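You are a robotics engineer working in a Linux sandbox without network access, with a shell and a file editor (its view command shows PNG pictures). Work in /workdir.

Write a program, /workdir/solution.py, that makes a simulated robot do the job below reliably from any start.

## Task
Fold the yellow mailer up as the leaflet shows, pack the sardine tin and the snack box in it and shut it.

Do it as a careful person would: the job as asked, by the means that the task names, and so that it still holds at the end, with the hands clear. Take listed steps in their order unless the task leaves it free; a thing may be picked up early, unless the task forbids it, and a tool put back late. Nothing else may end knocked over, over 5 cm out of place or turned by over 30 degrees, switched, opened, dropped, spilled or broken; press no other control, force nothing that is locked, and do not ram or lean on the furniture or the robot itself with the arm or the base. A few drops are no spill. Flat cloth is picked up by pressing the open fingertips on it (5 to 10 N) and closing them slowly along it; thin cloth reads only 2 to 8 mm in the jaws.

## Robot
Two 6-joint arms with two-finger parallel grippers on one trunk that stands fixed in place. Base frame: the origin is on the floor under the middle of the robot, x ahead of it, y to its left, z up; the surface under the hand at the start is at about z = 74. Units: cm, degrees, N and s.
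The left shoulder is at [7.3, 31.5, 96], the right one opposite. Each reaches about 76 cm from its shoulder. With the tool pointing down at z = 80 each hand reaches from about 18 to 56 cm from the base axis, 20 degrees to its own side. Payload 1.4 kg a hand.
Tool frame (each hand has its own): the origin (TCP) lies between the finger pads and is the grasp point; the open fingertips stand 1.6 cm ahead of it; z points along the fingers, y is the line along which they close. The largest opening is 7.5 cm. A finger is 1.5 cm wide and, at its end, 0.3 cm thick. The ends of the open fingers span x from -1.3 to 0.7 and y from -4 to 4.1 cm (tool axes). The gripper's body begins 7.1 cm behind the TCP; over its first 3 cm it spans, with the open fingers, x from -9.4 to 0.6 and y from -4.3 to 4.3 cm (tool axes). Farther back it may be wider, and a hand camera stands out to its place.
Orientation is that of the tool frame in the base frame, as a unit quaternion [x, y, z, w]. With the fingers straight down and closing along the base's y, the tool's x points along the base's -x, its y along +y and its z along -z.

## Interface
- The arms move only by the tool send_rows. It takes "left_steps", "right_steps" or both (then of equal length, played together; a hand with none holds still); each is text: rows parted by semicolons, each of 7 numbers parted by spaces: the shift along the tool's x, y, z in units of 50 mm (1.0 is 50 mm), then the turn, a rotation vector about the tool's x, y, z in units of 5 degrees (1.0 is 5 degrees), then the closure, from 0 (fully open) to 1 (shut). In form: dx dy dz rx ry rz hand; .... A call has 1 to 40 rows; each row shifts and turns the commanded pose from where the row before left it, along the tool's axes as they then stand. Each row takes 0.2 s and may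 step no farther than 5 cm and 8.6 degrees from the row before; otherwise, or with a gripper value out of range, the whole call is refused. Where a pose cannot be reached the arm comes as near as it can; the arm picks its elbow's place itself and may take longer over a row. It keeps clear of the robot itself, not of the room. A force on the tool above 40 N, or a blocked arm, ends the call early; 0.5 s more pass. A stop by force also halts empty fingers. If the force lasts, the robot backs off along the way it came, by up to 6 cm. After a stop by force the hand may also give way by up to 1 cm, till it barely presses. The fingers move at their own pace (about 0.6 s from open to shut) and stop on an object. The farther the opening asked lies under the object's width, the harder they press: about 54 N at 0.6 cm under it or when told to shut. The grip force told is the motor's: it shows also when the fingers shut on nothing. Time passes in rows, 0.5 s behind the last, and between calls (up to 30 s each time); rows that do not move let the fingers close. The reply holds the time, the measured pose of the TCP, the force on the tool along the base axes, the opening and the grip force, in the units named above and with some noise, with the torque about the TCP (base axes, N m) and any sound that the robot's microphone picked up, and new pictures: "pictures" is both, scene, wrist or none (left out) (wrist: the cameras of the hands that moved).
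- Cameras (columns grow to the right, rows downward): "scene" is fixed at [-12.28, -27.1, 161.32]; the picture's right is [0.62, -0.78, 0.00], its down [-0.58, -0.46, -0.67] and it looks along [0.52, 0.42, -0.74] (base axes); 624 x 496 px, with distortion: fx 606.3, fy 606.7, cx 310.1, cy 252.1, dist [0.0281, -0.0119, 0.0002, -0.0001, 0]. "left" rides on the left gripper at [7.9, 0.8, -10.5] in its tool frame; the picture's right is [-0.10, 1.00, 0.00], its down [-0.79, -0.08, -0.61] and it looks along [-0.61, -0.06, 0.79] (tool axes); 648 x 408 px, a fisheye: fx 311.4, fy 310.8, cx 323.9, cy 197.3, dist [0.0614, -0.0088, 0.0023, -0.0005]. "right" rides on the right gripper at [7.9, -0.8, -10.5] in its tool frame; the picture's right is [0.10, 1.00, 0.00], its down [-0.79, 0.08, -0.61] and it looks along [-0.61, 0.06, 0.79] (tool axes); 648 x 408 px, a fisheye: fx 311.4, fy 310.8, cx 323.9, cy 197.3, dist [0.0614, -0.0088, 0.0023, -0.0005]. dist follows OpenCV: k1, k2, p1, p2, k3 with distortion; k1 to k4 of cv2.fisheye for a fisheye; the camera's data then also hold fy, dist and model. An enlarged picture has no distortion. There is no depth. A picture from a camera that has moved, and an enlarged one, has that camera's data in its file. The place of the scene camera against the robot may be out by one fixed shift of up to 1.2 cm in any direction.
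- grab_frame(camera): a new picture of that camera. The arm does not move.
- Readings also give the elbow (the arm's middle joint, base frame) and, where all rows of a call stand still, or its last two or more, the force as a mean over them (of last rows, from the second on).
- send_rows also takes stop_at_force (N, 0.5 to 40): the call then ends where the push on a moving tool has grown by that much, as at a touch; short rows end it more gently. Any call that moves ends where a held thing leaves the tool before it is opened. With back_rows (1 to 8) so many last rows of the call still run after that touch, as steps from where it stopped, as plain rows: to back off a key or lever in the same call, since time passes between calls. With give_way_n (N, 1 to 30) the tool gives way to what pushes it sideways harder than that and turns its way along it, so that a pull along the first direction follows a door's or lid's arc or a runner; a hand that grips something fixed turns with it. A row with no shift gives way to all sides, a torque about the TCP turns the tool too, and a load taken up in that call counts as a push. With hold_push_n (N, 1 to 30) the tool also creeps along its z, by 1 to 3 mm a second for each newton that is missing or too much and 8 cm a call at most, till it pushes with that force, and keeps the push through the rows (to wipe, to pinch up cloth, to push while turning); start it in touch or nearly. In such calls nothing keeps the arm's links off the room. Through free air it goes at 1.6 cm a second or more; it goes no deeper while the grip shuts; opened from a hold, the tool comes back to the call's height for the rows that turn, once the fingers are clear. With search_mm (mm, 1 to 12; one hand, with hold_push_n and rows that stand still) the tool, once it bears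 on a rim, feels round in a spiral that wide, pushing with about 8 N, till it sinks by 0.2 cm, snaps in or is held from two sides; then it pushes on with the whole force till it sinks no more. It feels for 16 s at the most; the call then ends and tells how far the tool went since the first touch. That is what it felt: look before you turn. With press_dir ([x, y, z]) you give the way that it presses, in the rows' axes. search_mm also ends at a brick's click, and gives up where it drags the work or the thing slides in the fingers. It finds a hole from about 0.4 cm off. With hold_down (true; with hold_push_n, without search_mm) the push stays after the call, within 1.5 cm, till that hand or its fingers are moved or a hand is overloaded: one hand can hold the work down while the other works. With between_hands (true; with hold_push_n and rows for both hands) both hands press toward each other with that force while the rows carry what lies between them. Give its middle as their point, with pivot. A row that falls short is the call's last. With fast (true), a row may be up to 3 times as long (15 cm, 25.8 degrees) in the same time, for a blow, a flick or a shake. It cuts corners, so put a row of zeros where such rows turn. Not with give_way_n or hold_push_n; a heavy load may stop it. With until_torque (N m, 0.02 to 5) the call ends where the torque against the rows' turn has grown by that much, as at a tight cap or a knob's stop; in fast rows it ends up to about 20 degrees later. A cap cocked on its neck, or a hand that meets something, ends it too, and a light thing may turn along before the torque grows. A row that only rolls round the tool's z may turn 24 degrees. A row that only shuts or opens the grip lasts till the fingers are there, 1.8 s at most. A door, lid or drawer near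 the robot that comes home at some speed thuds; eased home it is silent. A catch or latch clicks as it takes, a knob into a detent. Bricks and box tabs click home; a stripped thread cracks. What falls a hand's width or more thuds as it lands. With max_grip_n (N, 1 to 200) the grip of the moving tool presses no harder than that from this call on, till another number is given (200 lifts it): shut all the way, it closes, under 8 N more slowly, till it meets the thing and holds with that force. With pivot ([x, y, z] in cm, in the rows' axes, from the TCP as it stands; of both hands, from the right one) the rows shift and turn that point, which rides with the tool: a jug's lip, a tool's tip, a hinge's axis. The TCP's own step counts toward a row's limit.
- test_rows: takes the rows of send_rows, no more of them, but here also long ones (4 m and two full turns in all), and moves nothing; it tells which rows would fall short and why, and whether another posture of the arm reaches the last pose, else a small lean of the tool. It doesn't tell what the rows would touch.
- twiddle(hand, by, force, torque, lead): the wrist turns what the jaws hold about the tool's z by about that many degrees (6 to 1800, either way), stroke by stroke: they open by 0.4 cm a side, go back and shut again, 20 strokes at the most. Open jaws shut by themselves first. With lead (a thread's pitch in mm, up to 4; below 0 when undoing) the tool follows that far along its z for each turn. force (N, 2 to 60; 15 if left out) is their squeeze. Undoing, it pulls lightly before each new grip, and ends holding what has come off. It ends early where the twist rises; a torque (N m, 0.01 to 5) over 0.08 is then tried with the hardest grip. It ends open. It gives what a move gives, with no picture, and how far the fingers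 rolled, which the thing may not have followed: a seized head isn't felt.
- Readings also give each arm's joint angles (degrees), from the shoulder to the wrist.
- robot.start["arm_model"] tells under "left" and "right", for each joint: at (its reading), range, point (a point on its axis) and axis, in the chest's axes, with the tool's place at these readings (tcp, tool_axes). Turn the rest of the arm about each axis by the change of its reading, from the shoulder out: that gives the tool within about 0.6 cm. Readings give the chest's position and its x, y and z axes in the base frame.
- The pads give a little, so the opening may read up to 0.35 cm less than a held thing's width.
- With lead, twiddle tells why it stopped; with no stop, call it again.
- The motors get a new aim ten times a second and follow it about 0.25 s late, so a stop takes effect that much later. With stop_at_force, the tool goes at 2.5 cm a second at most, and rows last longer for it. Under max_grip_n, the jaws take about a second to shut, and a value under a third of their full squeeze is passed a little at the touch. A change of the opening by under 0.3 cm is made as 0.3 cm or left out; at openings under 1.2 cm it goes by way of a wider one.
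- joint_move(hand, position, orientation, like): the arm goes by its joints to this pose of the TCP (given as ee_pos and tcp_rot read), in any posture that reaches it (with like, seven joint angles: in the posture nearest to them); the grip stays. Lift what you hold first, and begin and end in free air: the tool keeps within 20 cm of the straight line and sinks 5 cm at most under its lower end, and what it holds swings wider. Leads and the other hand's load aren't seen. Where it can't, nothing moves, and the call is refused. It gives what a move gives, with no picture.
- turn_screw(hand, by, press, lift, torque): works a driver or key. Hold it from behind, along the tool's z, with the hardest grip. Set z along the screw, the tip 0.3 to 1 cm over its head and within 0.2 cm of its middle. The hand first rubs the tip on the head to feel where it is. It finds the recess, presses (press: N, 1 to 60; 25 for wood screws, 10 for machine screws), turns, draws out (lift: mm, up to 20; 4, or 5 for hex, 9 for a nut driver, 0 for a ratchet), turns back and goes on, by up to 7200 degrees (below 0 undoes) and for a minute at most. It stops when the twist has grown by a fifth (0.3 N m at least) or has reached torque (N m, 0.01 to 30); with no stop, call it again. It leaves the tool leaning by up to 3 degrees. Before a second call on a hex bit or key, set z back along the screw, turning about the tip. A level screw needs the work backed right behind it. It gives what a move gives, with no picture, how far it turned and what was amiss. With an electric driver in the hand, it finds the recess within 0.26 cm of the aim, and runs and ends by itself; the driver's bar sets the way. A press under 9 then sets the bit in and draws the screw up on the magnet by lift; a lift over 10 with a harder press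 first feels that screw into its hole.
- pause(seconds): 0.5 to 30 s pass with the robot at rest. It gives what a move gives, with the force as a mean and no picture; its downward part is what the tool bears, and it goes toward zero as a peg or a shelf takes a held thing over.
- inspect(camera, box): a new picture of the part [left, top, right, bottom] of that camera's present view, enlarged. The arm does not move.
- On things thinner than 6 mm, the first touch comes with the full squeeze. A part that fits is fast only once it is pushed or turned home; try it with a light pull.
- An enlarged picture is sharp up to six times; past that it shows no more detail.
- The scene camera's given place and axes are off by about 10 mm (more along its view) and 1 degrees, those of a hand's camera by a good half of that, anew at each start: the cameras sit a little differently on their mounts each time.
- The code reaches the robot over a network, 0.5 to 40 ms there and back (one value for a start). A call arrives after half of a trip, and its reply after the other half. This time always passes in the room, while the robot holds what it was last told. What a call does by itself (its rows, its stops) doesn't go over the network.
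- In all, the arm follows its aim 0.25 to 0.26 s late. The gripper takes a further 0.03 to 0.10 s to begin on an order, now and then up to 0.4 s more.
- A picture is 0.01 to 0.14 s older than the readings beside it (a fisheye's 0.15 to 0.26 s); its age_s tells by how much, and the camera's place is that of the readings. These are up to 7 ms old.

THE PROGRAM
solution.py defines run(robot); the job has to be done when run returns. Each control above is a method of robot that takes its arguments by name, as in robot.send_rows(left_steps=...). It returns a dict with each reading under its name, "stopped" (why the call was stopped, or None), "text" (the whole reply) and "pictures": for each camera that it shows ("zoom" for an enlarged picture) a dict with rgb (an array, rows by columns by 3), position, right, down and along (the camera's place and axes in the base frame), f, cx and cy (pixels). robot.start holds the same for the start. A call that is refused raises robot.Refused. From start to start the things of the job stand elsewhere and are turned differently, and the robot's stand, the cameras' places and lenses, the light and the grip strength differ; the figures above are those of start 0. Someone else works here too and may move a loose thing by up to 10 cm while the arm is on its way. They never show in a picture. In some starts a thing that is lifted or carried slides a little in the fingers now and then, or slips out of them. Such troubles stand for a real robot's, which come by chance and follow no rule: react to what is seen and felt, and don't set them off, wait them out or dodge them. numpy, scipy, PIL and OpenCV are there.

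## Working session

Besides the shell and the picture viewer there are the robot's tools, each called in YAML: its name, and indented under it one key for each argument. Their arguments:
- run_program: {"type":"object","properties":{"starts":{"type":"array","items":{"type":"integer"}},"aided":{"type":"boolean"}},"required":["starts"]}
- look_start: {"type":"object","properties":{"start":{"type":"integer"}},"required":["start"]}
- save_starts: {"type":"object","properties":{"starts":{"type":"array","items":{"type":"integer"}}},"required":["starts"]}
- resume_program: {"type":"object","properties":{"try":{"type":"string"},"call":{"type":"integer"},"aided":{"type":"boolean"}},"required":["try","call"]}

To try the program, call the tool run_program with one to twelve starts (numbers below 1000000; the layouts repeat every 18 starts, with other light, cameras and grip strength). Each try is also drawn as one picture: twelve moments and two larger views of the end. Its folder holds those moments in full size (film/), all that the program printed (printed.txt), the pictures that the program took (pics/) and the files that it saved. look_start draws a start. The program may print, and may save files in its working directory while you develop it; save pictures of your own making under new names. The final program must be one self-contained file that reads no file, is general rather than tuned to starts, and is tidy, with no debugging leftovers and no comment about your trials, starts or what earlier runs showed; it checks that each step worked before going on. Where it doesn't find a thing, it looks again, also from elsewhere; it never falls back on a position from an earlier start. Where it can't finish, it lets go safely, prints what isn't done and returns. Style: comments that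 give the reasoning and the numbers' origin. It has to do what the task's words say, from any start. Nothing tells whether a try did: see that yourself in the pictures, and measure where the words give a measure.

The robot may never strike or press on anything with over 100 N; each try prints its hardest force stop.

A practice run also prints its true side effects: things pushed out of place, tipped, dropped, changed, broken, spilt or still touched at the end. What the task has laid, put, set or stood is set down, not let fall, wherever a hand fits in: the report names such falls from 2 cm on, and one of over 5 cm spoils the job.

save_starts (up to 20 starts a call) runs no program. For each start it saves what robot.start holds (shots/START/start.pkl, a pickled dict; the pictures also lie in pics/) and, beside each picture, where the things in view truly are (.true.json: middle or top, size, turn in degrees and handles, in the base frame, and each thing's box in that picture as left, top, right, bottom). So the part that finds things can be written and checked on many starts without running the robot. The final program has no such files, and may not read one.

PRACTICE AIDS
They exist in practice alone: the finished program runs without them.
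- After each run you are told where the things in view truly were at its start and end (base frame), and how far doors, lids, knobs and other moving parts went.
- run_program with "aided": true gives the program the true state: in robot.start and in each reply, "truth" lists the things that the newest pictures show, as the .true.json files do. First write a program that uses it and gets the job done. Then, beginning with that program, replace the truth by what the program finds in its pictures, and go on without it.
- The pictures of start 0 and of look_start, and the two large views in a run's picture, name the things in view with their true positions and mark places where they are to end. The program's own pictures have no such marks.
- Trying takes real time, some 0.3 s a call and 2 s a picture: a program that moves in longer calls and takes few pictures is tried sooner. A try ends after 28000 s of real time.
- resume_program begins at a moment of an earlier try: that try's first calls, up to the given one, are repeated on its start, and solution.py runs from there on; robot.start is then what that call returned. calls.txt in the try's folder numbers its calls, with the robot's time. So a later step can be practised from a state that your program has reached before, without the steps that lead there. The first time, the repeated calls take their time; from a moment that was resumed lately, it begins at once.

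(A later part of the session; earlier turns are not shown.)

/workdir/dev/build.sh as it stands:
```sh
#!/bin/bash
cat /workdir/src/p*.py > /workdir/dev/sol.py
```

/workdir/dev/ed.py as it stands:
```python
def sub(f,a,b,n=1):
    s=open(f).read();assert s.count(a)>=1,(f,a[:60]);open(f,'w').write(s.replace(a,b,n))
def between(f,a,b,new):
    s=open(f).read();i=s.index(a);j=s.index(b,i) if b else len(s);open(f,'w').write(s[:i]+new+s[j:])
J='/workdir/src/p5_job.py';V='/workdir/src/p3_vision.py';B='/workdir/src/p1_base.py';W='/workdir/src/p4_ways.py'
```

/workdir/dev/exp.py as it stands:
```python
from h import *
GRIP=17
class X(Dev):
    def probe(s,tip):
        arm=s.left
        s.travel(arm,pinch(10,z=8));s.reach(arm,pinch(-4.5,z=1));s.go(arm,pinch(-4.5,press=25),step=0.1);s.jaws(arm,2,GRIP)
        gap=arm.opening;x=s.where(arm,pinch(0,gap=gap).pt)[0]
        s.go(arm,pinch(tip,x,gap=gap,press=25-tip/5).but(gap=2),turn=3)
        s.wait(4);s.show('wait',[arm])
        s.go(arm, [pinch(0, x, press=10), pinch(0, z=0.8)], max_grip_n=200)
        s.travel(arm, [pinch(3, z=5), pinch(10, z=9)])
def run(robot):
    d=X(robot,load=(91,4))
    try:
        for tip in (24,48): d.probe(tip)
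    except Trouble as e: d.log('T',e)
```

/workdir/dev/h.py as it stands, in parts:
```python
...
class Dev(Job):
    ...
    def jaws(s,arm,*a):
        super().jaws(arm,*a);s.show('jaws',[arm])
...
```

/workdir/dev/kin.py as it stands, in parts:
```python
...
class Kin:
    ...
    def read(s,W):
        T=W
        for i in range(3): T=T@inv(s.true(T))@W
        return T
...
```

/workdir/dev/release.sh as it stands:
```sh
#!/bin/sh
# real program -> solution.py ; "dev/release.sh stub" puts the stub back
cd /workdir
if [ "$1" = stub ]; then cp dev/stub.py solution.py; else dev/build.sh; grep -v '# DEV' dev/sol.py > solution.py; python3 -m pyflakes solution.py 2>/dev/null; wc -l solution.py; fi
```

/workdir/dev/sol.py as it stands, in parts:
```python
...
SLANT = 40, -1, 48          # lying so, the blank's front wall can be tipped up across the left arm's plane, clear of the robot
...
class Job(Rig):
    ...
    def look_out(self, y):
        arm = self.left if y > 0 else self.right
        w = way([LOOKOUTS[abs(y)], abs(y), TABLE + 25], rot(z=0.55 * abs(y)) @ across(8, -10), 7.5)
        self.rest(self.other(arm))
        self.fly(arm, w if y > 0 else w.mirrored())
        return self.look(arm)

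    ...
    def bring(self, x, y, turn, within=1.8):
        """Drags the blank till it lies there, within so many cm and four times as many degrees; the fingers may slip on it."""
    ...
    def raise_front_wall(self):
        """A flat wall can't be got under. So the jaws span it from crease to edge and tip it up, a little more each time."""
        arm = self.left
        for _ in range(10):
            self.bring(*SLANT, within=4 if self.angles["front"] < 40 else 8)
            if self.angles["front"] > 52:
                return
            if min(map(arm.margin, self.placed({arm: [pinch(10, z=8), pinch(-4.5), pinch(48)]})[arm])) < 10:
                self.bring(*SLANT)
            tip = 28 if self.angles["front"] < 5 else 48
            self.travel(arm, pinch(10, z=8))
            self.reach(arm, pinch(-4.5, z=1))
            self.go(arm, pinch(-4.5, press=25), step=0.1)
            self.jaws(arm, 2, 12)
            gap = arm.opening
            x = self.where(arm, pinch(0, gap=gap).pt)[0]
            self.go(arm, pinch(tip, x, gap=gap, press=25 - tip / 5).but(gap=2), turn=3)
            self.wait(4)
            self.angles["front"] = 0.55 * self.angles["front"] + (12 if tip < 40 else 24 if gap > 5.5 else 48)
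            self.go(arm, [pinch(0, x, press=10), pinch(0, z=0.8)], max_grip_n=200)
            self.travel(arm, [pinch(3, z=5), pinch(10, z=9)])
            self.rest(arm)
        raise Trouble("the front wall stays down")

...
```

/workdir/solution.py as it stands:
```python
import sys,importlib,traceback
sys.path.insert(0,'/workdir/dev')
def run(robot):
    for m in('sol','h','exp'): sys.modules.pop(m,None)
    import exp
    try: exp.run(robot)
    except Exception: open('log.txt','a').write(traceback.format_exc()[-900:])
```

resume_program:
  try: "091_start106"
  call: 183
  aided: true

```text
start 106: the program ran to its end; ended at 287 s after 21 calls; force stops 0; side effects: none; picture: runs/094_start106/film.png
truly, at the start (base frame, cm): yellow mailer middle [31.9, 8.3, 74.1], turned -116.0 degrees; sardine tin middle [52.9, 29.9, 75.0], turned -66.0 degrees; yellow mailer inside top [32.3, 8.1, 74.3], turned -116.0 degrees; snack box middle [56.2, -22.5, 75.0], turned 56.0 degrees; yellow mailer right back ear middle [34.6, -7.2, 74.1], turned to 0.0 degrees (shut 90.0, open 0.0); yellow mailer right outer wall middle [26.0, -3.9, 74.1], turned to 0.0 degrees (shut 90.0, open 0.0); yellow mailer right wall top middle [24.5, -7.0, 74.1], turned to 0.0 degrees (shut 90.0, open 0.0); yellow mailer right inner wall middle [23.0, -10.1, 74.1], turned to 0.0 degrees (shut 90.0, open 0.0); yellow mailer right lid wing middle [43.5, -10.2, 74.1], turned to 0.0 degrees (shut 90.0, open 0.0); yellow mailer left front ear middle [29.2, 23.7, 74.1], turned to -0.0 degrees (shut 90.0, open 0.0); yellow mailer back wall middle [40.3, 4.2, 74.1], turned to -0.0 degrees (shut 90.0, open 0.0); yellow mailer left outer wall middle [37.8, 20.4, 74.1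], turned to 0.0 degrees (shut 90.0, open 0.0); yellow mailer left wall top middle [39.3, 23.5, 74.1], turned to 0.0 degrees (shut 90.0, open 0.0); yellow mailer left inner wall middle [40.8, 26.6, 74.1], turned to 0.0 degrees (shut 90.0, open 0.0); yellow mailer right front ear middle [18.1, 0.8, 74.1], turned to -0.0 degrees (shut 90.0, open 0.0); yellow mailer lid middle [48.5, 0.2, 74.1], turned to -0.0 degrees (shut 90.0, open 0.0)
truly, at the end (base frame, cm): yellow mailer middle [40.8, -1.0, 74.2], turned -45.0 degrees; sardine tin middle [31.4, 47.0, 75.0], turned 1.0 degrees; yellow mailer inside top [41.1, -0.7, 74.3], turned -45.0 degrees; snack box middle [31.1, 57.8, 75.0], turned 1.0 degrees; yellow mailer front wall middle [34.3, -7.6, 74.6], turned to 8.2 degrees (shut 90.0, open 0.0); yellow mailer left front ear middle [25.3, 1.4, 74.6], turned to 0.0 degrees (shut 90.0, open 0.0); yellow mailer left outer wall middle [31.2, 8.5, 74.2], turned to 0.2 degrees (shut 90.0, open 0.0); yellow mailer right front ear middle [43.5, -16.5, 74.6], turned to 0.0 degrees (shut 90.0, open 0.0); yellow mailer left wall top middle [28.7, 10.9, 74.2], turned to 0.1 degrees (shut 90.0, open 0.0); yellow mailer back wall middle [47.3, 5.6, 74.2], turned to -0.0 degrees (shut 90.0, open 0.0); yellow mailer right outer wall middle [50.4, -10.5, 74.2], turned to 0.0 degrees (shut 90.0, open 0.0); yellow mailer left inner wall middle [26.2, 13.3, 74.2], turned to -0.0 degrees (shut 90.0, open 0.0); yellow mailer left back ear middle [38.1, 14.5, 74.2], turned to 0.0 degrees (shut 90.0, open 0.0); yellow mailer right wall top middle [52.9, -12.9, 74.2], turned to 0.1 degrees (shut 90.0, open 0.0); yellow mailer right back ear middle [56.3, -3.4, 74.2], turned to 0.1 degrees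 (shut 90.0, open 0.0); yellow mailer right inner wall middle [55.3, -15.3, 74.2], turned to -0.0 degrees (shut 90.0, open 0.0)
truly, parts that move: yellow mailer right back ear turns from 90 (shut) to 0 (open) degrees: 0 at the start, 0 to 0.1 on the way, 0.1 at the end; yellow mailer right outer wall turns from 90 (shut) to 0 (open) degrees: 0 at the start, 0 to 0.1 on the way, 0 at the end; yellow mailer right wall top turns from 90 (shut) to 0 (open) degrees: 0 at the start, 0 to 0.1 on the way, 0.1 at the end; yellow mailer right inner wall turns from 90 (shut) to 0 (open) degrees: 0 at the start, 0 to 0 on the way, -0 at the end; yellow mailer right lid wing turns from 90 (shut) to 0 (open) degrees: 0 at the start, 0 to 0 on the way, 0 at the end; yellow mailer left front ear turns from 90 (shut) to 0 (open) degrees: -0 at the start, -0 to -0 on the way, 0 at the end; yellow mailer back wall turns from 90 (shut) to 0 (open) degrees: -0 at the start, -0 to -0 on the way, -0 at the end; yellow mailer left outer wall turns from 90 (shut) to 0 (open) degrees: 0 at the start, 0 to 0.2 on the way, 0.2 at the end
```

resume_program:
  try: "091_start107"
  call: 192
  aided: true

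```text
start 107: the program ran to its end; ended at 296 s after 20 calls; force stops 0; side effects: none; picture: runs/095_start107/film.png
truly, at the start (base frame, cm): yellow mailer middle [42.3, -5.6, 74.1], turned -123.0 degrees; sardine tin middle [36.1, 34.5, 75.0], turned 97.0 degrees; yellow mailer inside top [42.6, -5.8, 74.3], turned -123.0 degrees; snack box middle [49.1, -30.4, 75.2], turned -89.0 degrees; yellow mailer front wall middle [34.5, -0.6, 74.1], turned to 0.0 degrees (shut 90.0, open 0.0); yellow mailer left front ear middle [41.4, 10.1, 74.1], turned to -0.0 degrees (shut 90.0, open 0.0); yellow mailer right front ear middle [27.7, -11.4, 74.1], turned to -0.0 degrees (shut 90.0, open 0.0); drying sachet pack middle [54.2, -51.0, 79.2], turned -83.0 degrees; crossbar middle [50.2, -70.0, 75.2], turned -90.0 degrees; yellow mailer left outer wall middle [49.6, 5.8, 74.1], turned to 0.0 degrees (shut 90.0, open 0.0); yellow mailer right outer wall middle [35.0, -17.0, 74.1], turned to -0.0 degrees (shut 90.0, open 0.0); yellow mailer left wall top middle [51.4, 8.7, 74.1], turned to 0.0 degrees (shut 90.0, open 0.0); yellow mailer right wall top middle [33.1, -19.9, 74.1], turned to 0.0 degrees (shut 90.0, open 0.0); yellow mailer left inner wall middle [53.3, 11.6, 74.1], turned to 0.0 degrees (shut 90.0, open 0.0); bag clip pack middle [62.2, -48.5, 79.2], turned -86.0 degrees; yellow mailer back wall middle [50.1, -10.6, 74.1], turned to 0.0 degrees (shut 90.0, open 0.0)
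truly, at the end (base frame, cm): yellow mailer middle [39.4, -2.2, 74.2], turned -50.0 degrees; sardine tin middle [32.6, 46.5, 75.0], turned -1.0 degrees; yellow mailer inside top [39.7, -1.9, 74.3], turned -50.0 degrees; snack box middle [32.7, 57.4, 75.0], turned 180.0 degrees; yellow mailer front wall middle [32.5, -8.0, 75.3], turned to 22.5 degrees (shut 90.0, open 0.0); yellow mailer left front ear middle [24.4, 1.8, 75.3], turned to 0.0 degrees (shut 90.0, open 0.0); yellow mailer left outer wall middle [30.7, 8.1, 74.2], turned to 0.3 degrees (shut 90.0, open 0.0); yellow mailer right front ear middle [40.8, -17.7, 75.3], turned to 0.0 degrees (shut 90.0, open 0.0); yellow mailer left wall top middle [28.4, 10.8, 74.2], turned to 0.1 degrees (shut 90.0, open 0.0); yellow mailer back wall middle [46.5, 3.9, 74.2], turned to -0.0 degrees (shut 90.0, open 0.0); yellow mailer right outer wall middle [48.1, -12.5, 74.2], turned to 0.1 degrees (shut 90.0, open 0.0); yellow mailer left inner wall middle [26.2, 13.4, 74.2], turned to -0.0 degrees (shut 90.0, open 0.0); yellow mailer left back ear middle [38.2, 13.5, 74.2], turned to 0.0 degrees (shut 90.0, open 0.0); yellow mailer right wall top middle [50.4, -15.1, 74.2], turned to 0.1 degrees (shut 90.0, open 0.0); yellow mailer right back ear middle [54.6, -6.0, 74.2], turned to 0.0 degrees (shut 90.0, open 0.0); yellow mailer right inner wall middle [52.6, -17.7, 74.2], turned to -0.0 degrees (shut 90.0, open 0.0)
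truly, parts that move: yellow mailer front wall turns from 90 (shut) to 0 (open) degrees: 0 at the start, 0 to 50 on the way, 22.5 at the end; yellow mailer left front ear turns from 90 (shut) to 0 (open) degrees: -0 at the start, -0 to -0 on the way, 0 at the end; yellow mailer right front ear turns from 90 (shut) to 0 (open) degrees: -0 at the start, -0 to -0 on the way, 0 at the end; yellow mailer left outer wall turns from 90 (shut) to 0 (open) degrees: 0 at the start, 0 to 0.3 on the way, 0.3 at the end; yellow mailer right outer wall turns from 90 (shut) to 0 (open) degrees: -0 at the start, -0 to 0.1 on the way, 0.1 at the end; yellow mailer left wall top turns from 90 (shut) to 0 (open) degrees: 0 at the start, 0 to 0.1 on the way, 0.1 at the end; yellow mailer right wall top turns from 90 (shut) to 0 (open) degrees: 0 at the start, 0 to 0.1 on the way, 0.1 at the end; yellow mailer left inner wall turns from 90 (shut) to 0 (open) degrees: 0 at the start, 0 to 0 on the way, -0 at the end
```

```bash
cd /workdir && grep -E 'jaws|probe:8|wait|^T' runs/094_start*/log.txt runs/095_start*/log.txt -h | cut -c1-200
```

```text
#189 jaws t252 L(-5.3,3.7,0.2)e(0.1,0.7,-0.1)F(3,2,26) o6.69 |  dM(-0.3,-0.0,-0)
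#190 probe:8 t256 L(-4.9,3.4,-0.4)e(0.8,0.4,-0.7)F(1,4,20) o3.23 | FW5 dM(-0.1,-0.0,-0)
#191 wait t260 L(-4.3,3.4,-0.6)e(1.3,0.4,-0.9)F(2,-1,19) o2.05 | FW5 dM(-0.2,-0.1,-0)
#200 jaws t274 L(-5.2,3.6,0.2)e(0.2,0.6,-0.1)F(0,1,27) o6.69 | FW5 dM(-0.4,-0.1,1)
#201 probe:8 t279 L(-5.2,2.9,-1.0)e(0.4,-0.1,-1.3)F(-3,6,14) o2.09 | FW8 dM(-0.1,-0.1,-0)
#202 wait t283 L(-5.2,2.9,-1.0)e(0.4,-0.1,-1.3)F(-1,1,13) o2.09 | FW8 dM(-0.1,-0.1,-0)
#198 jaws t263 L(-5.4,3.7,0.2)e(0.0,0.7,-0.1)F(1,-1,27) o6.69 |  dM(-0.2,-0.1,0)
#199 probe:8 t266 L(-5.8,3.4,-0.1)e(0.0,0.4,-0.4)F(-1,-3,20) o4.74 | FW4 dM(-0.1,-0.1,0)
#200 wait t270 L(-4.8,3.3,-0.7)e(1.0,0.3,-1.0)F(1,-0,20) o1.89 | FW5 dM(-0.2,-0.1,0)
#208 jaws t284 L(-5.4,3.6,0.2)e(-0.0,0.6,-0.1)F(1,1,27) o6.81 | FW6 dM(-0.3,-0.1,0)
#209 probe:8 t288 L(-6.4,3.1,0.4)e(-0.6,0.1,0.1)F(-1,-5,15) o5.91 | FW50 dM(-0.1,-0.2,0)
#210 wait t292 L(-6.4,3.1,0.4)e(-0.6,0.1,0.1)F(-1,-1,17) o5.91 | FW50 dM(-0.1,-0.2,0)
```

```bash
cd /workdir && sed -i 's/GRIP=17/GRIP=22/' dev/exp.py && dev/build.sh
```

```text
(no output)
```

resume_program:
  try: "091_start106"
  call: 183
  aided: true

```text
start 106: the program ran to its end; ended at 284 s after 21 calls; force stops 0; side effects: none; picture: runs/096_start106/film.png
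truly, at the start (base frame, cm): yellow mailer middle [31.9, 8.3, 74.1], turned -116.0 degrees; sardine tin middle [52.9, 29.9, 75.0], turned -66.0 degrees; yellow mailer inside top [32.3, 8.1, 74.3], turned -116.0 degrees; snack box middle [56.2, -22.5, 75.0], turned 56.0 degrees; yellow mailer right back ear middle [34.6, -7.2, 74.1], turned to 0.0 degrees (shut 90.0, open 0.0); yellow mailer right outer wall middle [26.0, -3.9, 74.1], turned to 0.0 degrees (shut 90.0, open 0.0); yellow mailer right wall top middle [24.5, -7.0, 74.1], turned to 0.0 degrees (shut 90.0, open 0.0); yellow mailer right inner wall middle [23.0, -10.1, 74.1], turned to 0.0 degrees (shut 90.0, open 0.0); yellow mailer right lid wing middle [43.5, -10.2, 74.1], turned to 0.0 degrees (shut 90.0, open 0.0); yellow mailer left front ear middle [29.2, 23.7, 74.1], turned to -0.0 degrees (shut 90.0, open 0.0); yellow mailer back wall middle [40.3, 4.2, 74.1], turned to -0.0 degrees (shut 90.0, open 0.0); yellow mailer left outer wall middle [37.8, 20.4, 74.1], turned to 0.0 degrees (shut 90.0, open 0.0); yellow mailer left wall top middle [39.3, 23.5, 74.1], turned to 0.0 degrees (shut 90.0, open 0.0); yellow mailer left inner wall middle [40.8, 26.6, 74.1], turned to 0.0 degrees (shut 90.0, open 0.0); yellow mailer right front ear middle [18.1, 0.8, 74.1], turned to -0.0 degrees (shut 90.0, open 0.0); yellow mailer lid middle [48.5, 0.2, 74.1], turned to -0.0 degrees (shut 90.0, open 0.0)
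truly, at the end (base frame, cm): yellow mailer middle [41.7, 0.3, 74.2], turned -46.0 degrees; sardine tin middle [31.4, 47.0, 75.0], turned 1.0 degrees; yellow mailer inside top [42.0, 0.6, 74.3], turned -46.0 degrees; snack box middle [31.1, 57.8, 75.0], turned 1.0 degrees; yellow mailer front wall middle [35.1, -6.2, 74.3], turned to 2.3 degrees (shut 90.0, open 0.0); yellow mailer left front ear middle [26.3, 3.0, 74.3], turned to 0.1 degrees (shut 90.0, open 0.0); yellow mailer left outer wall middle [32.3, 10.0, 74.2], turned to 0.2 degrees (shut 90.0, open 0.0); yellow mailer right front ear middle [44.1, -15.2, 74.3], turned to 0.1 degrees (shut 90.0, open 0.0); yellow mailer left wall top middle [29.8, 12.4, 74.2], turned to 0.1 degrees (shut 90.0, open 0.0); yellow mailer right outer wall middle [51.2, -9.3, 74.2], turned to 0.1 degrees (shut 90.0, open 0.0); yellow mailer back wall middle [48.4, 6.9, 74.2], turned to -0.2 degrees (shut 90.0, open 0.0); yellow mailer left inner wall middle [27.4, 14.9, 74.2], turned to -0.0 degrees (shut 90.0, open 0.0); yellow mailer left back ear middle [39.4, 15.8, 74.2], turned to 0.0 degrees (shut 90.0, open 0.0); yellow mailer right wall top middle [53.6, -11.8, 74.2], turned to 0.1 degrees (shut 90.0, open 0.0); yellow mailer right back ear middle [57.2, -2.3, 74.2], turned to 0.0 degrees (shut 90.0, open 0.0); yellow mailer right inner wall middle [56.1, -14.2, 74.2], turned to -0.0 degrees (shut 90.0, open 0.0)
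truly, parts that move: yellow mailer right back ear turns from 90 (shut) to 0 (open) degrees: 0 at the start, 0 to 0 on the way, 0 at the end; yellow mailer right outer wall turns from 90 (shut) to 0 (open) degrees: 0 at the start, 0 to 0.1 on the way, 0.1 at the end; yellow mailer right wall top turns from 90 (shut) to 0 (open) degrees: 0 at the start, 0 to 0.1 on the way, 0.1 at the end; yellow mailer right inner wall turns from 90 (shut) to 0 (open) degrees: 0 at the start, 0 to 0 on the way, -0 at the end; yellow mailer right lid wing turns from 90 (shut) to 0 (open) degrees: 0 at the start, 0 to 0 on the way, 0 at the end; yellow mailer left front ear turns from 90 (shut) to 0 (open) degrees: -0 at the start, -0 to 0.1 on the way, 0.1 at the end; yellow mailer back wall turns from 90 (shut) to 0 (open) degrees: -0 at the start, -0.6 to -0 on the way, -0.2 at the end; yellow mailer left outer wall turns from 90 (shut) to 0 (open) degrees: 0 at the start, 0 to 0.4 on the way, 0.2 at the end
```

```bash
cd /workdir && grep -E 'jaws|probe:8|wait|^T' runs/096_start*/log.txt -h | cut -c1-200
```

```text
#189 jaws t252 L(-5.2,3.7,0.2)e(0.2,0.7,-0.1)F(2,1,26) o6.6 |  dM(-0.3,-0.0,-0)
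#190 probe:8 t254 L(-5.8,3.3,-0.1)e(-0.1,0.3,-0.4)F(-1,-2,19) o4.4 |  dM(-0.2,-0.1,1)
#191 wait t259 L(-5.4,3.2,-0.6)e(0.3,0.2,-0.9)F(0,-1,18) o2.11 |  dM(-0.8,-0.1,1)
#200 jaws t272 L(-5.6,3.4,0.1)e(-0.2,0.4,-0.2)F(3,1,29) o2.13 |  dM(-0.8,-0.2,1)
#201 probe:8 t276 L(-8.7,2.9,0.8)e(-0.3,-0.1,0.5)F(-2,3,17) o1.85 |  dM(-0.8,-0.2,1)
#202 wait t281 L(-8.7,2.9,0.8)e(-0.3,-0.1,0.5)F(-2,2,18) o1.85 |  dM(-0.8,-0.2,1)
```

```bash
cd /workdir && cat > /tmp/e.py <<'E'
from ed import *
sub(J,'''        arm = self.left
        for _ in range(10):
            self.bring(*SLANT, within=4''','''        arm = self.left
        # Too light a grip (N) lets the edge slip off the pad; too hard a one draws the other fingertip into the crease.
        for grip in (15, 15, 15) + (12, 18) * 4:
            self.bring(*SLANT, within=4''')
sub(J,"tip = 28 if self.angles","tip = 26 if self.angles")
sub(J,"self.jaws(arm, 2, 12)","self.jaws(arm, 2, grip)")
s=open('/workdir/src/p1_base.py').read()
open('/workdir/src/p1_base.py','w').write('''"""Folds a mailer up from its flat blank, packs a sardine tin and a snack box in it, and shuts it.

The order is the leaflet's: front and back wall up, ears in, side walls rolled over till their tabs
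click; then the goods, the lid's wings, the tuck flap and the lid. Card springs back, so each crease is
bent beyond its angle, and then checked by fitting a model of the mailer to a picture. The arms are
soft and their readings some degrees off, so they are first calibrated on the blank's outline, and each
command leads its aim by what the load will bend.
"""
'''+s)
E
PYTHONPATH=dev python3 /tmp/e.py && cat > dev/exp.py <<'E'
from h import *
def run(robot):
    Dev(robot).run()
E
dev/release.sh && head -20 solution.py && grep -n "DEV\|print" solution.py; cp solution.py bak/release097.py
```

```text
1704 solution.py
"""Folds a mailer up from its flat blank, packs a sardine tin and a snack box in it, and shuts it.

The order is the leaflet's: front and back wall up, ears in, side walls rolled over till their tabs
click; then the goods, the lid's wings, the tuck flap and the lid. Card springs back, so each crease is
bent beyond its angle, and then checked by fitting a model of the mailer to a picture. The arms are
soft and their readings some degrees off, so they are first calibrated on the blank's outline, and each
command leads its aim by what the load will bend.
"""
import re
from collections import namedtuple
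from contextlib import suppress
from itertools import product

import cv2
import numpy as np
from scipy.ndimage import map_coordinates
from scipy.optimize import least_squares
from scipy.spatial.transform import Rotation

TABLE = 74.0
456:def footprint(frame, xs=MAP_X, ys=MAP_Y):
496:        inside = footprint(flat(0, 0, angle), cells, cells).astype(np.float32)
1633:        free = (bare > 0.65 * seen) | (cv2.dilate(footprint(self.box).astype(np.uint8), np.ones((5, 5))) > 0)
1686:                print(f"Trying to {what}: {trouble}.")
1700:        print("Not done: " + ", ".join(what for what, *_ in steps) if steps else "The mailer is packed and shut.")
```

run_program:
  starts: [112,113,114,115,116,117]

```text
start 112: the program ran to its end; ended at 982 s after 664 calls; force stops 1, the hardest at 40 N; side effects: none; picture: runs/097_start112/film.png
truly, at the start (base frame, cm): yellow mailer middle [34.2, -0.4, 74.2], turned -88.0 degrees; sardine tin middle [45.8, 15.1, 75.3], turned -86.0 degrees; yellow mailer inside top [34.6, -0.3, 74.3], turned -88.0 degrees; snack box middle [53.3, -36.1, 75.0], turned -92.0 degrees; drying sachet pack middle [49.2, -61.0, 79.2], turned -83.0 degrees; tomato paste can middle [45.2, 47.0, 78.3], turned -83.0 degrees; saltine stack middle [45.2, 38.2, 78.3], turned -83.0 degrees; bag clip pack middle [57.2, -58.5, 79.2], turned -86.0 degrees; saltine stack middle [54.0, 47.0, 78.3], turned -97.0 degrees; crossbar middle [45.2, -80.0, 75.2], turned -90.0 degrees; salsa jar middle [54.0, 38.2, 78.0], turned -97.0 degrees; yellow mailer left inner wall middle [33.3, 20.0, 74.2], turned to -0.0 degrees (shut 90.0, open 0.0); yellow mailer left wall top middle [33.5, 16.6, 74.2], turned to -0.0 degrees (shut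 90.0, open 0.0); jar label pack middle [65.2, -61.0, 79.2], turned -96.0 degrees; storage caddy middle [51.2, 64.5, 77.0], turned -90.0 degrees; yellow mailer left outer wall middle [33.6, 13.1, 74.2], turned to -0.0 degrees (shut 90.0, open 0.0)
truly, at the end (base frame, cm): saltine stack middle [45.2, 38.2, 78.3], turned -83.0 degrees; tomato paste can middle [45.2, 47.0, 78.3], turned -83.0 degrees; salsa jar middle [54.0, 38.2, 78.0], turned -97.0 degrees; saltine stack middle [54.0, 47.0, 78.3], turned -97.0 degrees; yellow mailer right wall top middle [39.2, -12.7, 80.5], turned to 89.8 degrees (shut 90.0, open 0.0); yellow mailer right outer wall middle [39.2, -13.0, 77.3], turned to 89.6 degrees (shut 90.0, open 0.0); yellow mailer right inner wall middle [39.3, -12.3, 77.4], turned to 89.5 degrees (shut 90.0, open 0.0); drying sachet pack middle [49.2, -61.0, 79.2], turned -83.0 degrees; yellow mailer left wall top middle [41.3, 7.3, 80.5], turned to 89.7 degrees (shut 90.0, open 0.0); tomato paste can middle [62.8, 38.2, 78.3], turned -97.0 degrees; yellow mailer left outer wall middle [41.3, 7.6, 77.3], turned to 89.6 degrees (shut 90.0, open 0.0); yellow mailer left inner wall middle [41.3, 6.9, 77.4], turned to 89.6 degrees (shut 90.0, open 0.0); yellow mailer left lid wing middle [41.3, 6.4, 77.9], turned to 91.6 degrees (shut 90.0, open 0.0); salsa jar middle [62.8, 47.0, 78.0], turned -83.0 degrees; bag clip pack middle [57.2, -58.5, 79.2], turned -86.0 degrees; storage caddy middle [51.2, 64.5, 77.0], turned -90.0 degrees
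truly, parts that move: yellow mailer left inner wall turns from 90 (shut) to 0 (open) degrees: -0 at the start, -0 to 109.3 on the way, 89.6 at the end; yellow mailer left wall top turns from 90 (shut) to 0 (open) degrees: -0 at the start, -0 to 99.5 on the way, 89.7 at the end; yellow mailer left outer wall turns from 90 (shut) to 0 (open) degrees: -0 at the start, -0 to 90.4 on the way, 89.6 at the end; yellow mailer right inner wall turns from 90 (shut) to 0 (open) degrees: 0 at the start, 0 to 107.5 on the way, 89.5 at the end; yellow mailer right wall top turns from 90 (shut) to 0 (open) degrees: 0 at the start, 0 to 90.5 on the way, 89.8 at the end; yellow mailer right outer wall turns from 90 (shut) to 0 (open) degrees: 0 at the start, 0 to 90.4 on the way, 89.6 at the end; yellow mailer right front ear turns from 90 (shut) to 0 (open) degrees: 0 at the start, 0 to 156 on the way, 89.5 at the end; yellow mailer right back ear turns from 90 (shut) to 0 (open) degrees: 0 at the start, -12.1 to 156.9 on the way, 89.5 at the end
Trying to raise the front wall: stopped in row 9 (left hand): the force on the tool passed its limit at 40 N (the readings are from after the stop); the commanded pose is now the measured one.
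The mailer is packed and shut.

start 113: the program ran to its end; ended at 1041 s after 695 calls; force stops 1, the hardest at 40 N; side effects: none; picture: runs/097_start113/film.png
truly, at the start (base frame, cm): yellow mailer middle [33.3, -17.0, 74.1], turned -127.0 degrees; sardine tin middle [49.4, 14.5, 75.0], turned 140.0 degrees; yellow mailer inside top [33.7, -17.2, 74.3], turned -127.0 degrees; snack box middle [70.7, -37.0, 75.0], turned 70.0 degrees; tomato paste can middle [50.2, 42.0, 78.3], turned -83.0 degrees; saltine stack middle [50.2, 33.2, 78.3], turned -83.0 degrees; yellow mailer right outer wall middle [25.3, -27.8, 74.1], turned to 0.0 degrees (shut 90.0, open 0.0); yellow mailer right back ear middle [33.1, -32.7, 74.1], turned to 0.0 degrees (shut 90.0, open 0.0); yellow mailer right wall top middle [23.2, -30.6, 74.1], turned to 0.0 degrees (shut 90.0, open 0.0); yellow mailer back wall middle [40.8, -22.5, 74.1], turned to -0.0 degrees (shut 90.0, open 0.0); yellow mailer right inner wall middle [21.2, -33.4, 74.1], turned to 0.0 degrees (shut 90.0, open 0.0); yellow mailer right front ear middle [18.4, -21.7, 74.1], turned to -0.0 degrees (shut 90.0, open 0.0); yellow mailer front wall middle [25.9, -11.4, 74.1], turned to 0.0 degrees (shut 90.0, open 0.0); yellow mailer right lid wing middle [41.3, -37.3, 74.1], turned to 0.0 degrees (shut 90.0, open 0.0); yellow mailer lid middle [48.1, -28.0, 74.1], turned to -0.0 degrees (shut 90.0, open 0.0); saltine stack middle [59.0, 42.0, 78.3], turned -97.0 degrees
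truly, at the end (base frame, cm): tomato paste can middle [50.2, 42.0, 78.3], turned -83.0 degrees; saltine stack middle [50.2, 33.2, 78.3], turned -83.0 degrees; yellow mailer right wall top middle [40.1, -12.5, 80.4], turned to 90.5 degrees (shut 90.0, open 0.0); saltine stack middle [59.0, 42.0, 78.3], turned -97.0 degrees; yellow mailer right outer wall middle [40.0, -12.9, 77.3], turned to 89.6 degrees (shut 90.0, open 0.0); salsa jar middle [59.0, 33.2, 78.0], turned -97.0 degrees; yellow mailer right inner wall middle [40.1, -12.1, 77.3], turned to 88.8 degrees (shut 90.0, open 0.0); yellow mailer left wall top middle [42.5, 7.4, 80.5], turned to 90.1 degrees (shut 90.0, open 0.0); yellow mailer left outer wall middle [42.6, 7.7, 77.3], turned to 89.6 degrees (shut 90.0, open 0.0); yellow mailer left inner wall middle [42.5, 7.0, 77.3], turned to 89.3 degrees (shut 90.0, open 0.0); yellow mailer left lid wing middle [42.4, 6.4, 77.9], turned to 93.1 degrees (shut 90.0, open 0.0); storage caddy middle [56.2, 59.5, 77.0], turned -90.0 degrees; tomato paste can middle [67.8, 33.2, 78.3], turned -97.0 degrees; yellow mailer lid middle [41.3, -2.6, 80.2], turned to 91.1 degrees (shut 90.0, open 0.0); salsa jar middle [67.8, 42.0, 78.0], turned -83.0 degrees; drying sachet pack middle [54.2, -66.0, 79.2], turned -83.0 degrees
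truly, parts that move: yellow mailer right outer wall turns from 90 (shut) to 0 (open) degrees: 0 at the start, 0 to 90.4 on the way, 89.6 at the end; yellow mailer right back ear turns from 90 (shut) to 0 (open) degrees: 0 at the start, -13.2 to 155.2 on the way, 89.6 at the end; yellow mailer right wall top turns from 90 (shut) to 0 (open) degrees: 0 at the start, 0 to 91.3 on the way, 90.5 at the end; yellow mailer back wall turns from 90 (shut) to 0 (open) degrees: -0 at the start, -0 to 142.3 on the way, 91.1 at the end; yellow mailer right inner wall turns from 90 (shut) to 0 (open) degrees: 0 at the start, 0 to 110.3 on the way, 88.8 at the end; yellow mailer right front ear turns from 90 (shut) to 0 (open) degrees: -0 at the start, -0 to 158.6 on the way, 89.5 at the end; yellow mailer front wall turns from 90 (shut) to 0 (open) degrees: 0 at the start, 0 to 117.6 on the way, 89.3 at the end; yellow mailer right lid wing turns from 90 (shut) to 0 (open) degrees: 0 at the start, 0 to 160.2 on the way, 93.6 at the end
Trying to raise the front wall: stopped in row 9 (left hand): the force on the tool passed its limit at 40 N (the readings are from after the stop); the commanded pose is now the measured one.
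The mailer is packed and shut.

start 114: the program ran to its end; ended at 1123 s after 784 calls; force stops 1, the hardest at 40 N; side effects: none; picture: runs/097_start114/film.png
truly, at the start (base frame, cm): yellow mailer middle [41.9, 3.2, 74.1], turned -54.0 degrees; sardine tin middle [39.8, 31.7, 75.0], turned 64.0 degrees; yellow mailer inside top [42.2, 3.4, 74.3], turned -54.0 degrees; snack box middle [52.8, -30.7, 75.0], turned 51.0 degrees; yellow mailer left outer wall middle [33.9, 14.1, 74.1], turned to 0.0 degrees (shut 90.0, open 0.0); yellow mailer left wall top middle [31.9, 16.9, 74.1], turned to 0.0 degrees (shut 90.0, open 0.0); yellow mailer left front ear middle [27.0, 8.1, 74.1], turned to -0.0 degrees (shut 90.0, open 0.0); yellow mailer left inner wall middle [29.9, 19.7, 74.1], turned to 0.0 degrees (shut 90.0, open 0.0); drying sachet pack middle [54.2, -56.0, 79.2], turned -83.0 degrees; yellow mailer left back ear middle [41.8, 18.9, 74.1], turned to 0.0 degrees (shut 90.0, open 0.0); yellow mailer front wall middle [34.4, -2.3, 74.1], turned to 0.0 degrees (shut 90.0, open 0.0); yellow mailer back wall middle [49.4, 8.7, 74.1], turned to -0.0 degrees (shut 90.0, open 0.0); yellow mailer left lid wing middle [50.1, 23.4, 74.1], turned to 0.0 degrees (shut 90.0, open 0.0); bag clip pack middle [62.2, -53.5, 79.2], turned -86.0 degrees; crossbar middle [50.2, -75.0, 75.2], turned -90.0 degrees; yellow mailer lid middle [56.8, 14.0, 74.1], turned to -0.0 degrees (shut 90.0, open 0.0)
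truly, at the end (base frame, cm): yellow mailer middle [39.7, -2.7, 74.1], turned -98.0 degrees; sardine tin middle [39.6, -2.4, 75.3], turned -99.0 degrees; yellow mailer inside top [40.1, -2.8, 74.3], turned -98.0 degrees; snack box middle [39.6, -2.4, 77.3], turned -98.0 degrees; saltine stack middle [50.2, 43.2, 78.3], turned -83.0 degrees; tomato paste can middle [50.2, 52.0, 78.3], turned -83.0 degrees; yellow mailer right lid wing middle [42.4, -12.4, 86.6], turned to 91.7 degrees (shut 90.0, open 0.0); yellow mailer right wall top middle [38.2, -12.7, 80.4], turned to 91.4 degrees (shut 90.0, open 0.0); yellow mailer right outer wall middle [38.2, -13.0, 77.3], turned to 89.6 degrees (shut 90.0, open 0.0); yellow mailer right inner wall middle [38.3, -12.3, 77.3], turned to 87.9 degrees (shut 90.0, open 0.0); salsa jar middle [59.0, 43.2, 78.0], turned -97.0 degrees; yellow mailer left wall top middle [41.2, 7.2, 80.5], turned to 89.9 degrees (shut 90.0, open 0.0); drying sachet pack middle [54.2, -56.0, 79.2], turned -83.0 degrees; yellow mailer left lid wing middle [45.0, 5.5, 86.6], turned to 97.0 degrees (shut 90.0, open 0.0); yellow mailer left outer wall middle [41.2, 7.5, 77.3], turned to 89.6 degrees (shut 90.0, open 0.0); saltine stack middle [59.0, 52.0, 78.3], turned -97.0 degrees
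truly, parts that move: yellow mailer left outer wall turns from 90 (shut) to 0 (open) degrees: 0 at the start, 0 to 90.4 on the way, 89.6 at the end; yellow mailer left wall top turns from 90 (shut) to 0 (open) degrees: 0 at the start, 0 to 99.6 on the way, 89.9 at the end; yellow mailer left front ear turns from 90 (shut) to 0 (open) degrees: -0 at the start, -0 to 160.3 on the way, 89.5 at the end; yellow mailer left inner wall turns from 90 (shut) to 0 (open) degrees: 0 at the start, 0 to 107.2 on the way, 89.5 at the end; yellow mailer left back ear turns from 90 (shut) to 0 (open) degrees: 0 at the start, -1.1 to 156.2 on the way, 89.5 at the end; yellow mailer front wall turns from 90 (shut) to 0 (open) degrees: 0 at the start, 0 to 114.8 on the way, 89.8 at the end; yellow mailer back wall turns from 90 (shut) to 0 (open) degrees: -0 at the start, -0 to 142.2 on the way, 89.4 at the end; yellow mailer left lid wing turns from 90 (shut) to 0 (open) degrees: 0 at the start, 0 to 161.8 on the way, 97 at the end
Trying to raise the front wall: stopped in row 11 (left hand): the force on the tool passed its limit at 40 N (the readings are from after the stop); the commanded pose is now the measured one.
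Trying to fold in the left wing: the left wing crease is bent by only -0 degrees.
Trying to fold in the left wing: the left wing crease is bent by only 0 degrees.
Trying to fold in the left wing: the left wing crease is bent by only -0 degrees.
Trying to fold in the left wing: the left wing crease is bent by only -0 degrees.
Trying to fold in the left wing: the left wing crease is bent by only -0 degrees.
Trying to fold in the left wing: the left wing crease is bent by only 0 degrees.
Not done: fold in the left wing, fold in the tuck flap, shut the lid

start 115: the program ran to its end; ended at 939 s after 660 calls; force stops 0; side effects: none; picture: runs/097_start115/film.png
truly, at the start (base frame, cm): yellow mailer middle [40.8, -11.0, 74.1], turned -122.0 degrees; sardine tin middle [57.1, 37.5, 75.0], turned -31.0 degrees; yellow mailer inside top [41.2, -11.2, 74.3], turned -122.0 degrees; snack box middle [43.3, -29.8, 75.3], turned 29.0 degrees; saltine stack middle [45.2, 48.2, 78.3], turned -83.0 degrees; tomato paste can middle [45.2, 57.0, 78.3], turned -83.0 degrees; salsa jar middle [54.0, 48.2, 78.0], turned -97.0 degrees; drying sachet pack middle [49.2, -51.0, 79.2], turned -83.0 degrees; saltine stack middle [54.0, 57.0, 78.3], turned -97.0 degrees; crossbar middle [45.2, -70.0, 75.2], turned -90.0 degrees; bag clip pack middle [57.2, -48.5, 79.2], turned -86.0 degrees; tomato paste can middle [62.8, 48.2, 78.3], turned -97.0 degrees; salsa jar middle [62.8, 57.0, 78.0], turned -83.0 degrees; yellow mailer right inner wall middle [30.0, -28.3, 74.1], turned to 0.0 degrees (shut 90.0, open 0.0); storage caddy middle [51.2, 74.5, 77.0], turned -90.0 degrees; yellow mailer right wall top middle [31.8, -25.4, 74.1], turned to 0.0 degrees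 (shut 90.0, open 0.0)
truly, at the end (base frame, cm): saltine stack middle [45.2, 48.2, 78.3], turned -83.0 degrees; drying sachet pack middle [49.2, -51.0, 79.2], turned -83.0 degrees; tomato paste can middle [45.2, 57.0, 78.3], turned -83.0 degrees; yellow mailer right wall top middle [40.0, -11.0, 80.4], turned to 90.5 degrees (shut 90.0, open 0.0); salsa jar middle [54.0, 48.2, 78.0], turned -97.0 degrees; yellow mailer right outer wall middle [40.0, -11.4, 77.3], turned to 89.6 degrees (shut 90.0, open 0.0); yellow mailer right inner wall middle [40.0, -10.6, 77.3], turned to 88.8 degrees (shut 90.0, open 0.0); bag clip pack middle [57.2, -48.5, 79.2], turned -86.0 degrees; saltine stack middle [54.0, 57.0, 78.3], turned -97.0 degrees; yellow mailer left wall top middle [41.5, 9.0, 80.4], turned to 90.5 degrees (shut 90.0, open 0.0); yellow mailer left outer wall middle [41.5, 9.3, 77.3], turned to 89.6 degrees (shut 90.0, open 0.0); yellow mailer left inner wall middle [41.4, 8.6, 77.3], turned to 88.9 degrees (shut 90.0, open 0.0); yellow mailer left lid wing middle [41.5, 8.0, 77.9], turned to 92.9 degrees (shut 90.0, open 0.0); tomato paste can middle [62.8, 48.2, 78.3], turned -97.0 degrees; yellow mailer lid middle [40.8, -1.0, 80.2], turned to 91.3 degrees (shut 90.0, open 0.0); jar label pack middle [65.2, -51.0, 79.2], turned -96.0 degrees
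truly, parts that move: yellow mailer right inner wall turns from 90 (shut) to 0 (open) degrees: 0 at the start, 0 to 107.3 on the way, 88.8 at the end; yellow mailer right wall top turns from 90 (shut) to 0 (open) degrees: 0 at the start, 0 to 90.9 on the way, 90.5 at the end; yellow mailer right outer wall turns from 90 (shut) to 0 (open) degrees: -0 at the start, -0 to 90.4 on the way, 89.6 at the end; yellow mailer right back ear turns from 90 (shut) to 0 (open) degrees: -0 at the start, -11.3 to 156.8 on the way, 89.6 at the end; yellow mailer right front ear turns from 90 (shut) to 0 (open) degrees: -0 at the start, -0 to 155.1 on the way, 89.5 at the end; yellow mailer right lid wing turns from 90 (shut) to 0 (open) degrees: -0 at the start, -0 to 162.1 on the way, 95 at the end; yellow mailer back wall turns from 90 (shut) to 0 (open) degrees: -0 at the start, -0 to 141.4 on the way, 90.9 at the end; yellow mailer lid turns from 90 (shut) to 0 (open) degrees: 0 at the start, -4.1 to 91.3 on the way, 91.3 at the end
The mailer is packed and shut.

start 116: the program ran to its end; ended at 967 s after 680 calls; force stops 0; side effects: none; picture: runs/097_start116/film.png
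truly, at the start (base frame, cm): yellow mailer middle [35.2, 8.8, 74.1], turned -112.0 degrees; sardine tin middle [52.4, 30.3, 75.0], turned -83.0 degrees; yellow mailer inside top [35.6, 8.6, 74.3], turned -112.0 degrees; snack box middle [56.5, -20.6, 75.0], turned -22.0 degrees; drying sachet pack middle [49.2, -46.0, 79.2], turned -83.0 degrees; saltine stack middle [45.2, 53.2, 78.3], turned -83.0 degrees; tomato paste can middle [45.2, 62.0, 78.3], turned -83.0 degrees; bag clip pack middle [57.2, -43.5, 79.2], turned -86.0 degrees; crossbar middle [45.2, -65.0, 75.2], turned -90.0 degrees; yellow mailer left front ear middle [31.5, 24.0, 74.1], turned to -0.0 degrees (shut 90.0, open 0.0); salsa jar middle [54.0, 53.2, 78.0], turned -97.0 degrees; yellow mailer left inner wall middle [42.9, 27.7, 74.1], turned to 0.0 degrees (shut 90.0, open 0.0); saltine stack middle [54.0, 62.0, 78.3], turned -97.0 degrees; yellow mailer left wall top middle [41.6, 24.5, 74.1], turned to 0.0 degrees (shut 90.0, open 0.0); yellow mailer right inner wall middle [27.6, -10.2, 74.1], turned to 0.0 degrees (shut 90.0, open 0.0); yellow mailer left outer wall middle [40.3, 21.3, 74.1], turned to 0.0 degrees (shut 90.0, open 0.0)
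truly, at the end (base frame, cm): drying sachet pack middle [49.2, -46.0, 79.2], turned -83.0 degrees; saltine stack middle [45.2, 53.2, 78.3], turned -83.0 degrees; yellow mailer right wall top middle [40.4, -12.2, 80.5], turned to 90.3 degrees (shut 90.0, open 0.0); bag clip pack middle [57.2, -43.5, 79.2], turned -86.0 degrees; yellow mailer right outer wall middle [40.4, -12.6, 77.3], turned to 89.6 degrees (shut 90.0, open 0.0); salsa jar middle [54.0, 53.2, 78.0], turned -97.0 degrees; tomato paste can middle [45.2, 62.0, 78.3], turned -83.0 degrees; yellow mailer right inner wall middle [40.4, -11.9, 77.3], turned to 89.1 degrees (shut 90.0, open 0.0); yellow mailer right lid wing middle [40.5, -11.2, 77.9], turned to 95.5 degrees (shut 90.0, open 0.0); yellow mailer left wall top middle [42.4, 7.7, 80.5], turned to 89.6 degrees (shut 90.0, open 0.0); crossbar middle [45.2, -65.0, 75.2], turned -90.0 degrees; yellow mailer left outer wall middle [42.4, 8.0, 77.3], turned to 89.6 degrees (shut 90.0, open 0.0); saltine stack middle [54.0, 62.0, 78.3], turned -97.0 degrees; yellow mailer left inner wall middle [42.3, 7.3, 77.4], turned to 89.8 degrees (shut 90.0, open 0.0); yellow mailer left lid wing middle [42.3, 6.7, 77.9], turned to 93.3 degrees (shut 90.0, open 0.0); tomato paste can middle [62.8, 53.2, 78.3], turned -97.0 degrees
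truly, parts that move: yellow mailer left front ear turns from 90 (shut) to 0 (open) degrees: -0 at the start, -0 to 157.7 on the way, 89.5 at the end; yellow mailer left inner wall turns from 90 (shut) to 0 (open) degrees: 0 at the start, 0 to 105.7 on the way, 89.8 at the end; yellow mailer left wall top turns from 90 (shut) to 0 (open) degrees: 0 at the start, 0 to 99.1 on the way, 89.6 at the end; yellow mailer right inner wall turns from 90 (shut) to 0 (open) degrees: 0 at the start, 0 to 108.4 on the way, 89.1 at the end; yellow mailer left outer wall turns from 90 (shut) to 0 (open) degrees: 0 at the start, 0 to 90.4 on the way, 89.6 at the end; yellow mailer right wall top turns from 90 (shut) to 0 (open) degrees: 0 at the start, 0 to 90.6 on the way, 90.3 at the end; yellow mailer right back ear turns from 90 (shut) to 0 (open) degrees: 0 at the start, -13 to 161.9 on the way, 89.6 at the end; yellow mailer right outer wall turns from 90 (shut) to 0 (open) degrees: 0 at the start, 0 to 90.4 on the way, 89.6 at the end
The mailer is packed and shut.

start 117: the program ran to its end; ended at 1051 s after 737 calls; force stops 0; side effects: none; picture: runs/097_start117/film.png
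truly, at the start (base frame, cm): yellow mailer middle [36.1, 10.3, 74.1], turned -102.0 degrees; sardine tin middle [41.4, 32.4, 75.3], turned -33.0 degrees; yellow mailer inside top [36.5, 10.2, 74.3], turned -102.0 degrees; snack box middle [48.4, -22.6, 75.0], turned -152.0 degrees; yellow mailer right inner wall middle [31.9, -9.7, 74.1], turned to 0.0 degrees (shut 90.0, open 0.0); yellow mailer right wall top middle [32.6, -6.3, 74.1], turned to 0.0 degrees (shut 90.0, open 0.0); yellow mailer right outer wall middle [33.3, -2.9, 74.1], turned to 0.0 degrees (shut 90.0, open 0.0); yellow mailer right back ear middle [42.5, -4.0, 74.1], turned to 0.0 degrees (shut 90.0, open 0.0); yellow mailer right front ear middle [24.5, -0.3, 74.1], turned to -0.0 degrees (shut 90.0, open 0.0); yellow mailer left front ear middle [29.7, 24.7, 74.2], turned to -0.0 degrees (shut 90.0, open 0.0); yellow mailer left outer wall middle [38.9, 23.5, 74.2], turned to 0.0 degrees (shut 90.0, open 0.0); yellow mailer left wall top middle [39.6, 26.9, 74.1], turned to -0.0 degrees (shut 90.0, open 0.0); yellow mailer left inner wall middle [40.3, 30.3, 74.1], turned to 0.0 degrees (shut 90.0, open 0.0); yellow mailer front wall middle [27.0, 12.2, 74.1], turned to 0.0 degrees (shut 90.0, open 0.0); yellow mailer right lid wing middle [51.9, -4.8, 74.1], turned to 0.0 degrees (shut 90.0, open 0.0); yellow mailer back wall middle [45.2, 8.4, 74.1], turned to 0.0 degrees (shut 90.0, open 0.0)
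truly, at the end (base frame, cm): drying sachet pack middle [49.2, -46.0, 79.2], turned -83.0 degrees; saltine stack middle [45.2, 53.2, 78.3], turned -83.0 degrees; bag clip pack middle [57.2, -43.5, 79.2], turned -86.0 degrees; yellow mailer right wall top middle [40.7, -10.9, 80.5], turned to 89.5 degrees (shut 90.0, open 0.0); tomato paste can middle [45.2, 62.0, 78.3], turned -83.0 degrees; salsa jar middle [54.0, 53.2, 78.0], turned -97.0 degrees; yellow mailer right outer wall middle [40.6, -11.3, 77.3], turned to 89.6 degrees (shut 90.0, open 0.0); yellow mailer right inner wall middle [40.7, -10.6, 77.4], turned to 89.9 degrees (shut 90.0, open 0.0); yellow mailer left wall top middle [42.5, 9.0, 80.5], turned to 90.0 degrees (shut 90.0, open 0.0); yellow mailer left outer wall middle [42.6, 9.3, 77.3], turned to 89.6 degrees (shut 90.0, open 0.0); crossbar middle [45.2, -65.0, 75.2], turned -90.0 degrees; saltine stack middle [54.0, 62.0, 78.3], turned -97.0 degrees; yellow mailer left lid wing middle [42.5, 8.1, 77.9], turned to 92.6 degrees (shut 90.0, open 0.0); jar label pack middle [65.2, -46.0, 79.2], turned -96.0 degrees; tomato paste can middle [62.8, 53.2, 78.3], turned -97.0 degrees; yellow mailer lid middle [41.7, -1.0, 80.2], turned to 91.2 degrees (shut 90.0, open 0.0)
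truly, parts that move: yellow mailer right inner wall turns from 90 (shut) to 0 (open) degrees: 0 at the start, 0 to 112 on the way, 89.9 at the end; yellow mailer right wall top turns from 90 (shut) to 0 (open) degrees: 0 at the start, 0 to 90.5 on the way, 89.5 at the end; yellow mailer right outer wall turns from 90 (shut) to 0 (open) degrees: 0 at the start, -0.2 to 90.4 on the way, 89.6 at the end; yellow mailer right back ear turns from 90 (shut) to 0 (open) degrees: 0 at the start, -12.7 to 151.6 on the way, 89.5 at the end; yellow mailer right front ear turns from 90 (shut) to 0 (open) degrees: -0 at the start, -0 to 158.6 on the way, 89.5 at the end; yellow mailer left front ear turns from 90 (shut) to 0 (open) degrees: -0 at the start, -0 to 161.5 on the way, 89.5 at the end; yellow mailer left outer wall turns from 90 (shut) to 0 (open) degrees: 0 at the start, 0 to 90.4 on the way, 89.6 at the end; yellow mailer left wall top turns from 90 (shut) to 0 (open) degrees: -0 at the start, -0 to 98.7 on the way, 90 at the end
Trying to lock the right wall: the right wall doesn't fold double.
Trying to lock the right wall: the right wall doesn't fold double.
The mailer is packed and shut.
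```

```bash
cd /workdir && ls runs/097_start114/pics | tail -50 | tr '\n' ' '; cat dev/vw.py; tail -5 runs/097_start114/calls.txt
```

```text
503_left.json 503_left.png 507_left.json 507_left.png 510_left.json 510_left.png 532_left.json 532_left.png 535_left.json 535_left.png 547_right.json 547_right.png 570_left.json 570_left.png 575_right.json 575_right.png 585_left.json 585_left.png 610_right.json 610_right.png 620_right.json 620_right.png 633_left.json 633_left.png 656_right.json 656_right.png 666_right.json 666_right.png 677_left.json 677_left.png 698_right.json 698_right.png 709_right.json 709_right.png 721_left.json 721_left.png 742_right.json 742_right.png 753_right.json 753_right.png 767_left.json 767_left.png 789_right.json 789_right.png 799_right.json 799_right.png 812_left.json 812_left.png 836_right.json 836_right.png import sys,glob,pickle,os;sys.path.insert(0,'/workdir/dev')
from sol import *
np.set_printoptions(suppress=True,precision=2,linewidth=220)
def mkview(l,c):
    v=View(l);v.camera=c;return v
def load(f):
    d=pickle.load(open(f,'rb'));d['view']=mkview(d['lens'],d['camera']);t=d['truth'].get('yellow mailer')
    d['true']=d.get('gauge',np.eye(4))@flat(*t['centre'][:2],t['yaw']+90) if t else None;d['name']=f.split('/')[-2][:3]+f.split('/')[-2][9:]+os.path.basename(f)[:-4];return d
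def draw(v,frame=None,angles={},col=(255,0,255),im=None):
    if im is None: im=np.ascontiguousarray(v.lens['rgb'][:,:,::-1]).copy()
    if frame is not None:
        F=panel_frames(angles);p,q,_=outline(F,apply(inv(frame),v.camera[:3,3]))
        for u in v.project(apply(frame,np.einsum('nij,nj->ni',F[p,:3,:3],q)+F[p,:3,3])): cv2.circle(im,tuple(np.round(u*8).astype(int)),8,col,-1,cv2.LINE_AA,3)
    return im
def mont(ims,names,cols=3,w=500,out='/tmp/v.png'):
    o=[]
    for im,n in zip(ims,names):
        im=cv2.resize(im,(w,int(w*ims[0].shape[0]/ims[0].shape[1])),interpolation=cv2.INTER_AREA);cv2.putText(im,n,(4,14),0,.45,(255,255,255),2);cv2.putText(im,n,(4,14),0,.45,(200,0,0),1);o.append(im)
    while len(o)%cols: o.append(o[0]*0)
    cv2.imwrite(out,np.vstack([np.hstack(o[i:i+cols]) for i in range(0,len(o),cols)]))
780 1115.8 s send_rows
781 1117.5 s send_rows
782 1118.5 s send_rows
783 1121.2 s send_rows
784 1122.7 s send_rows
```

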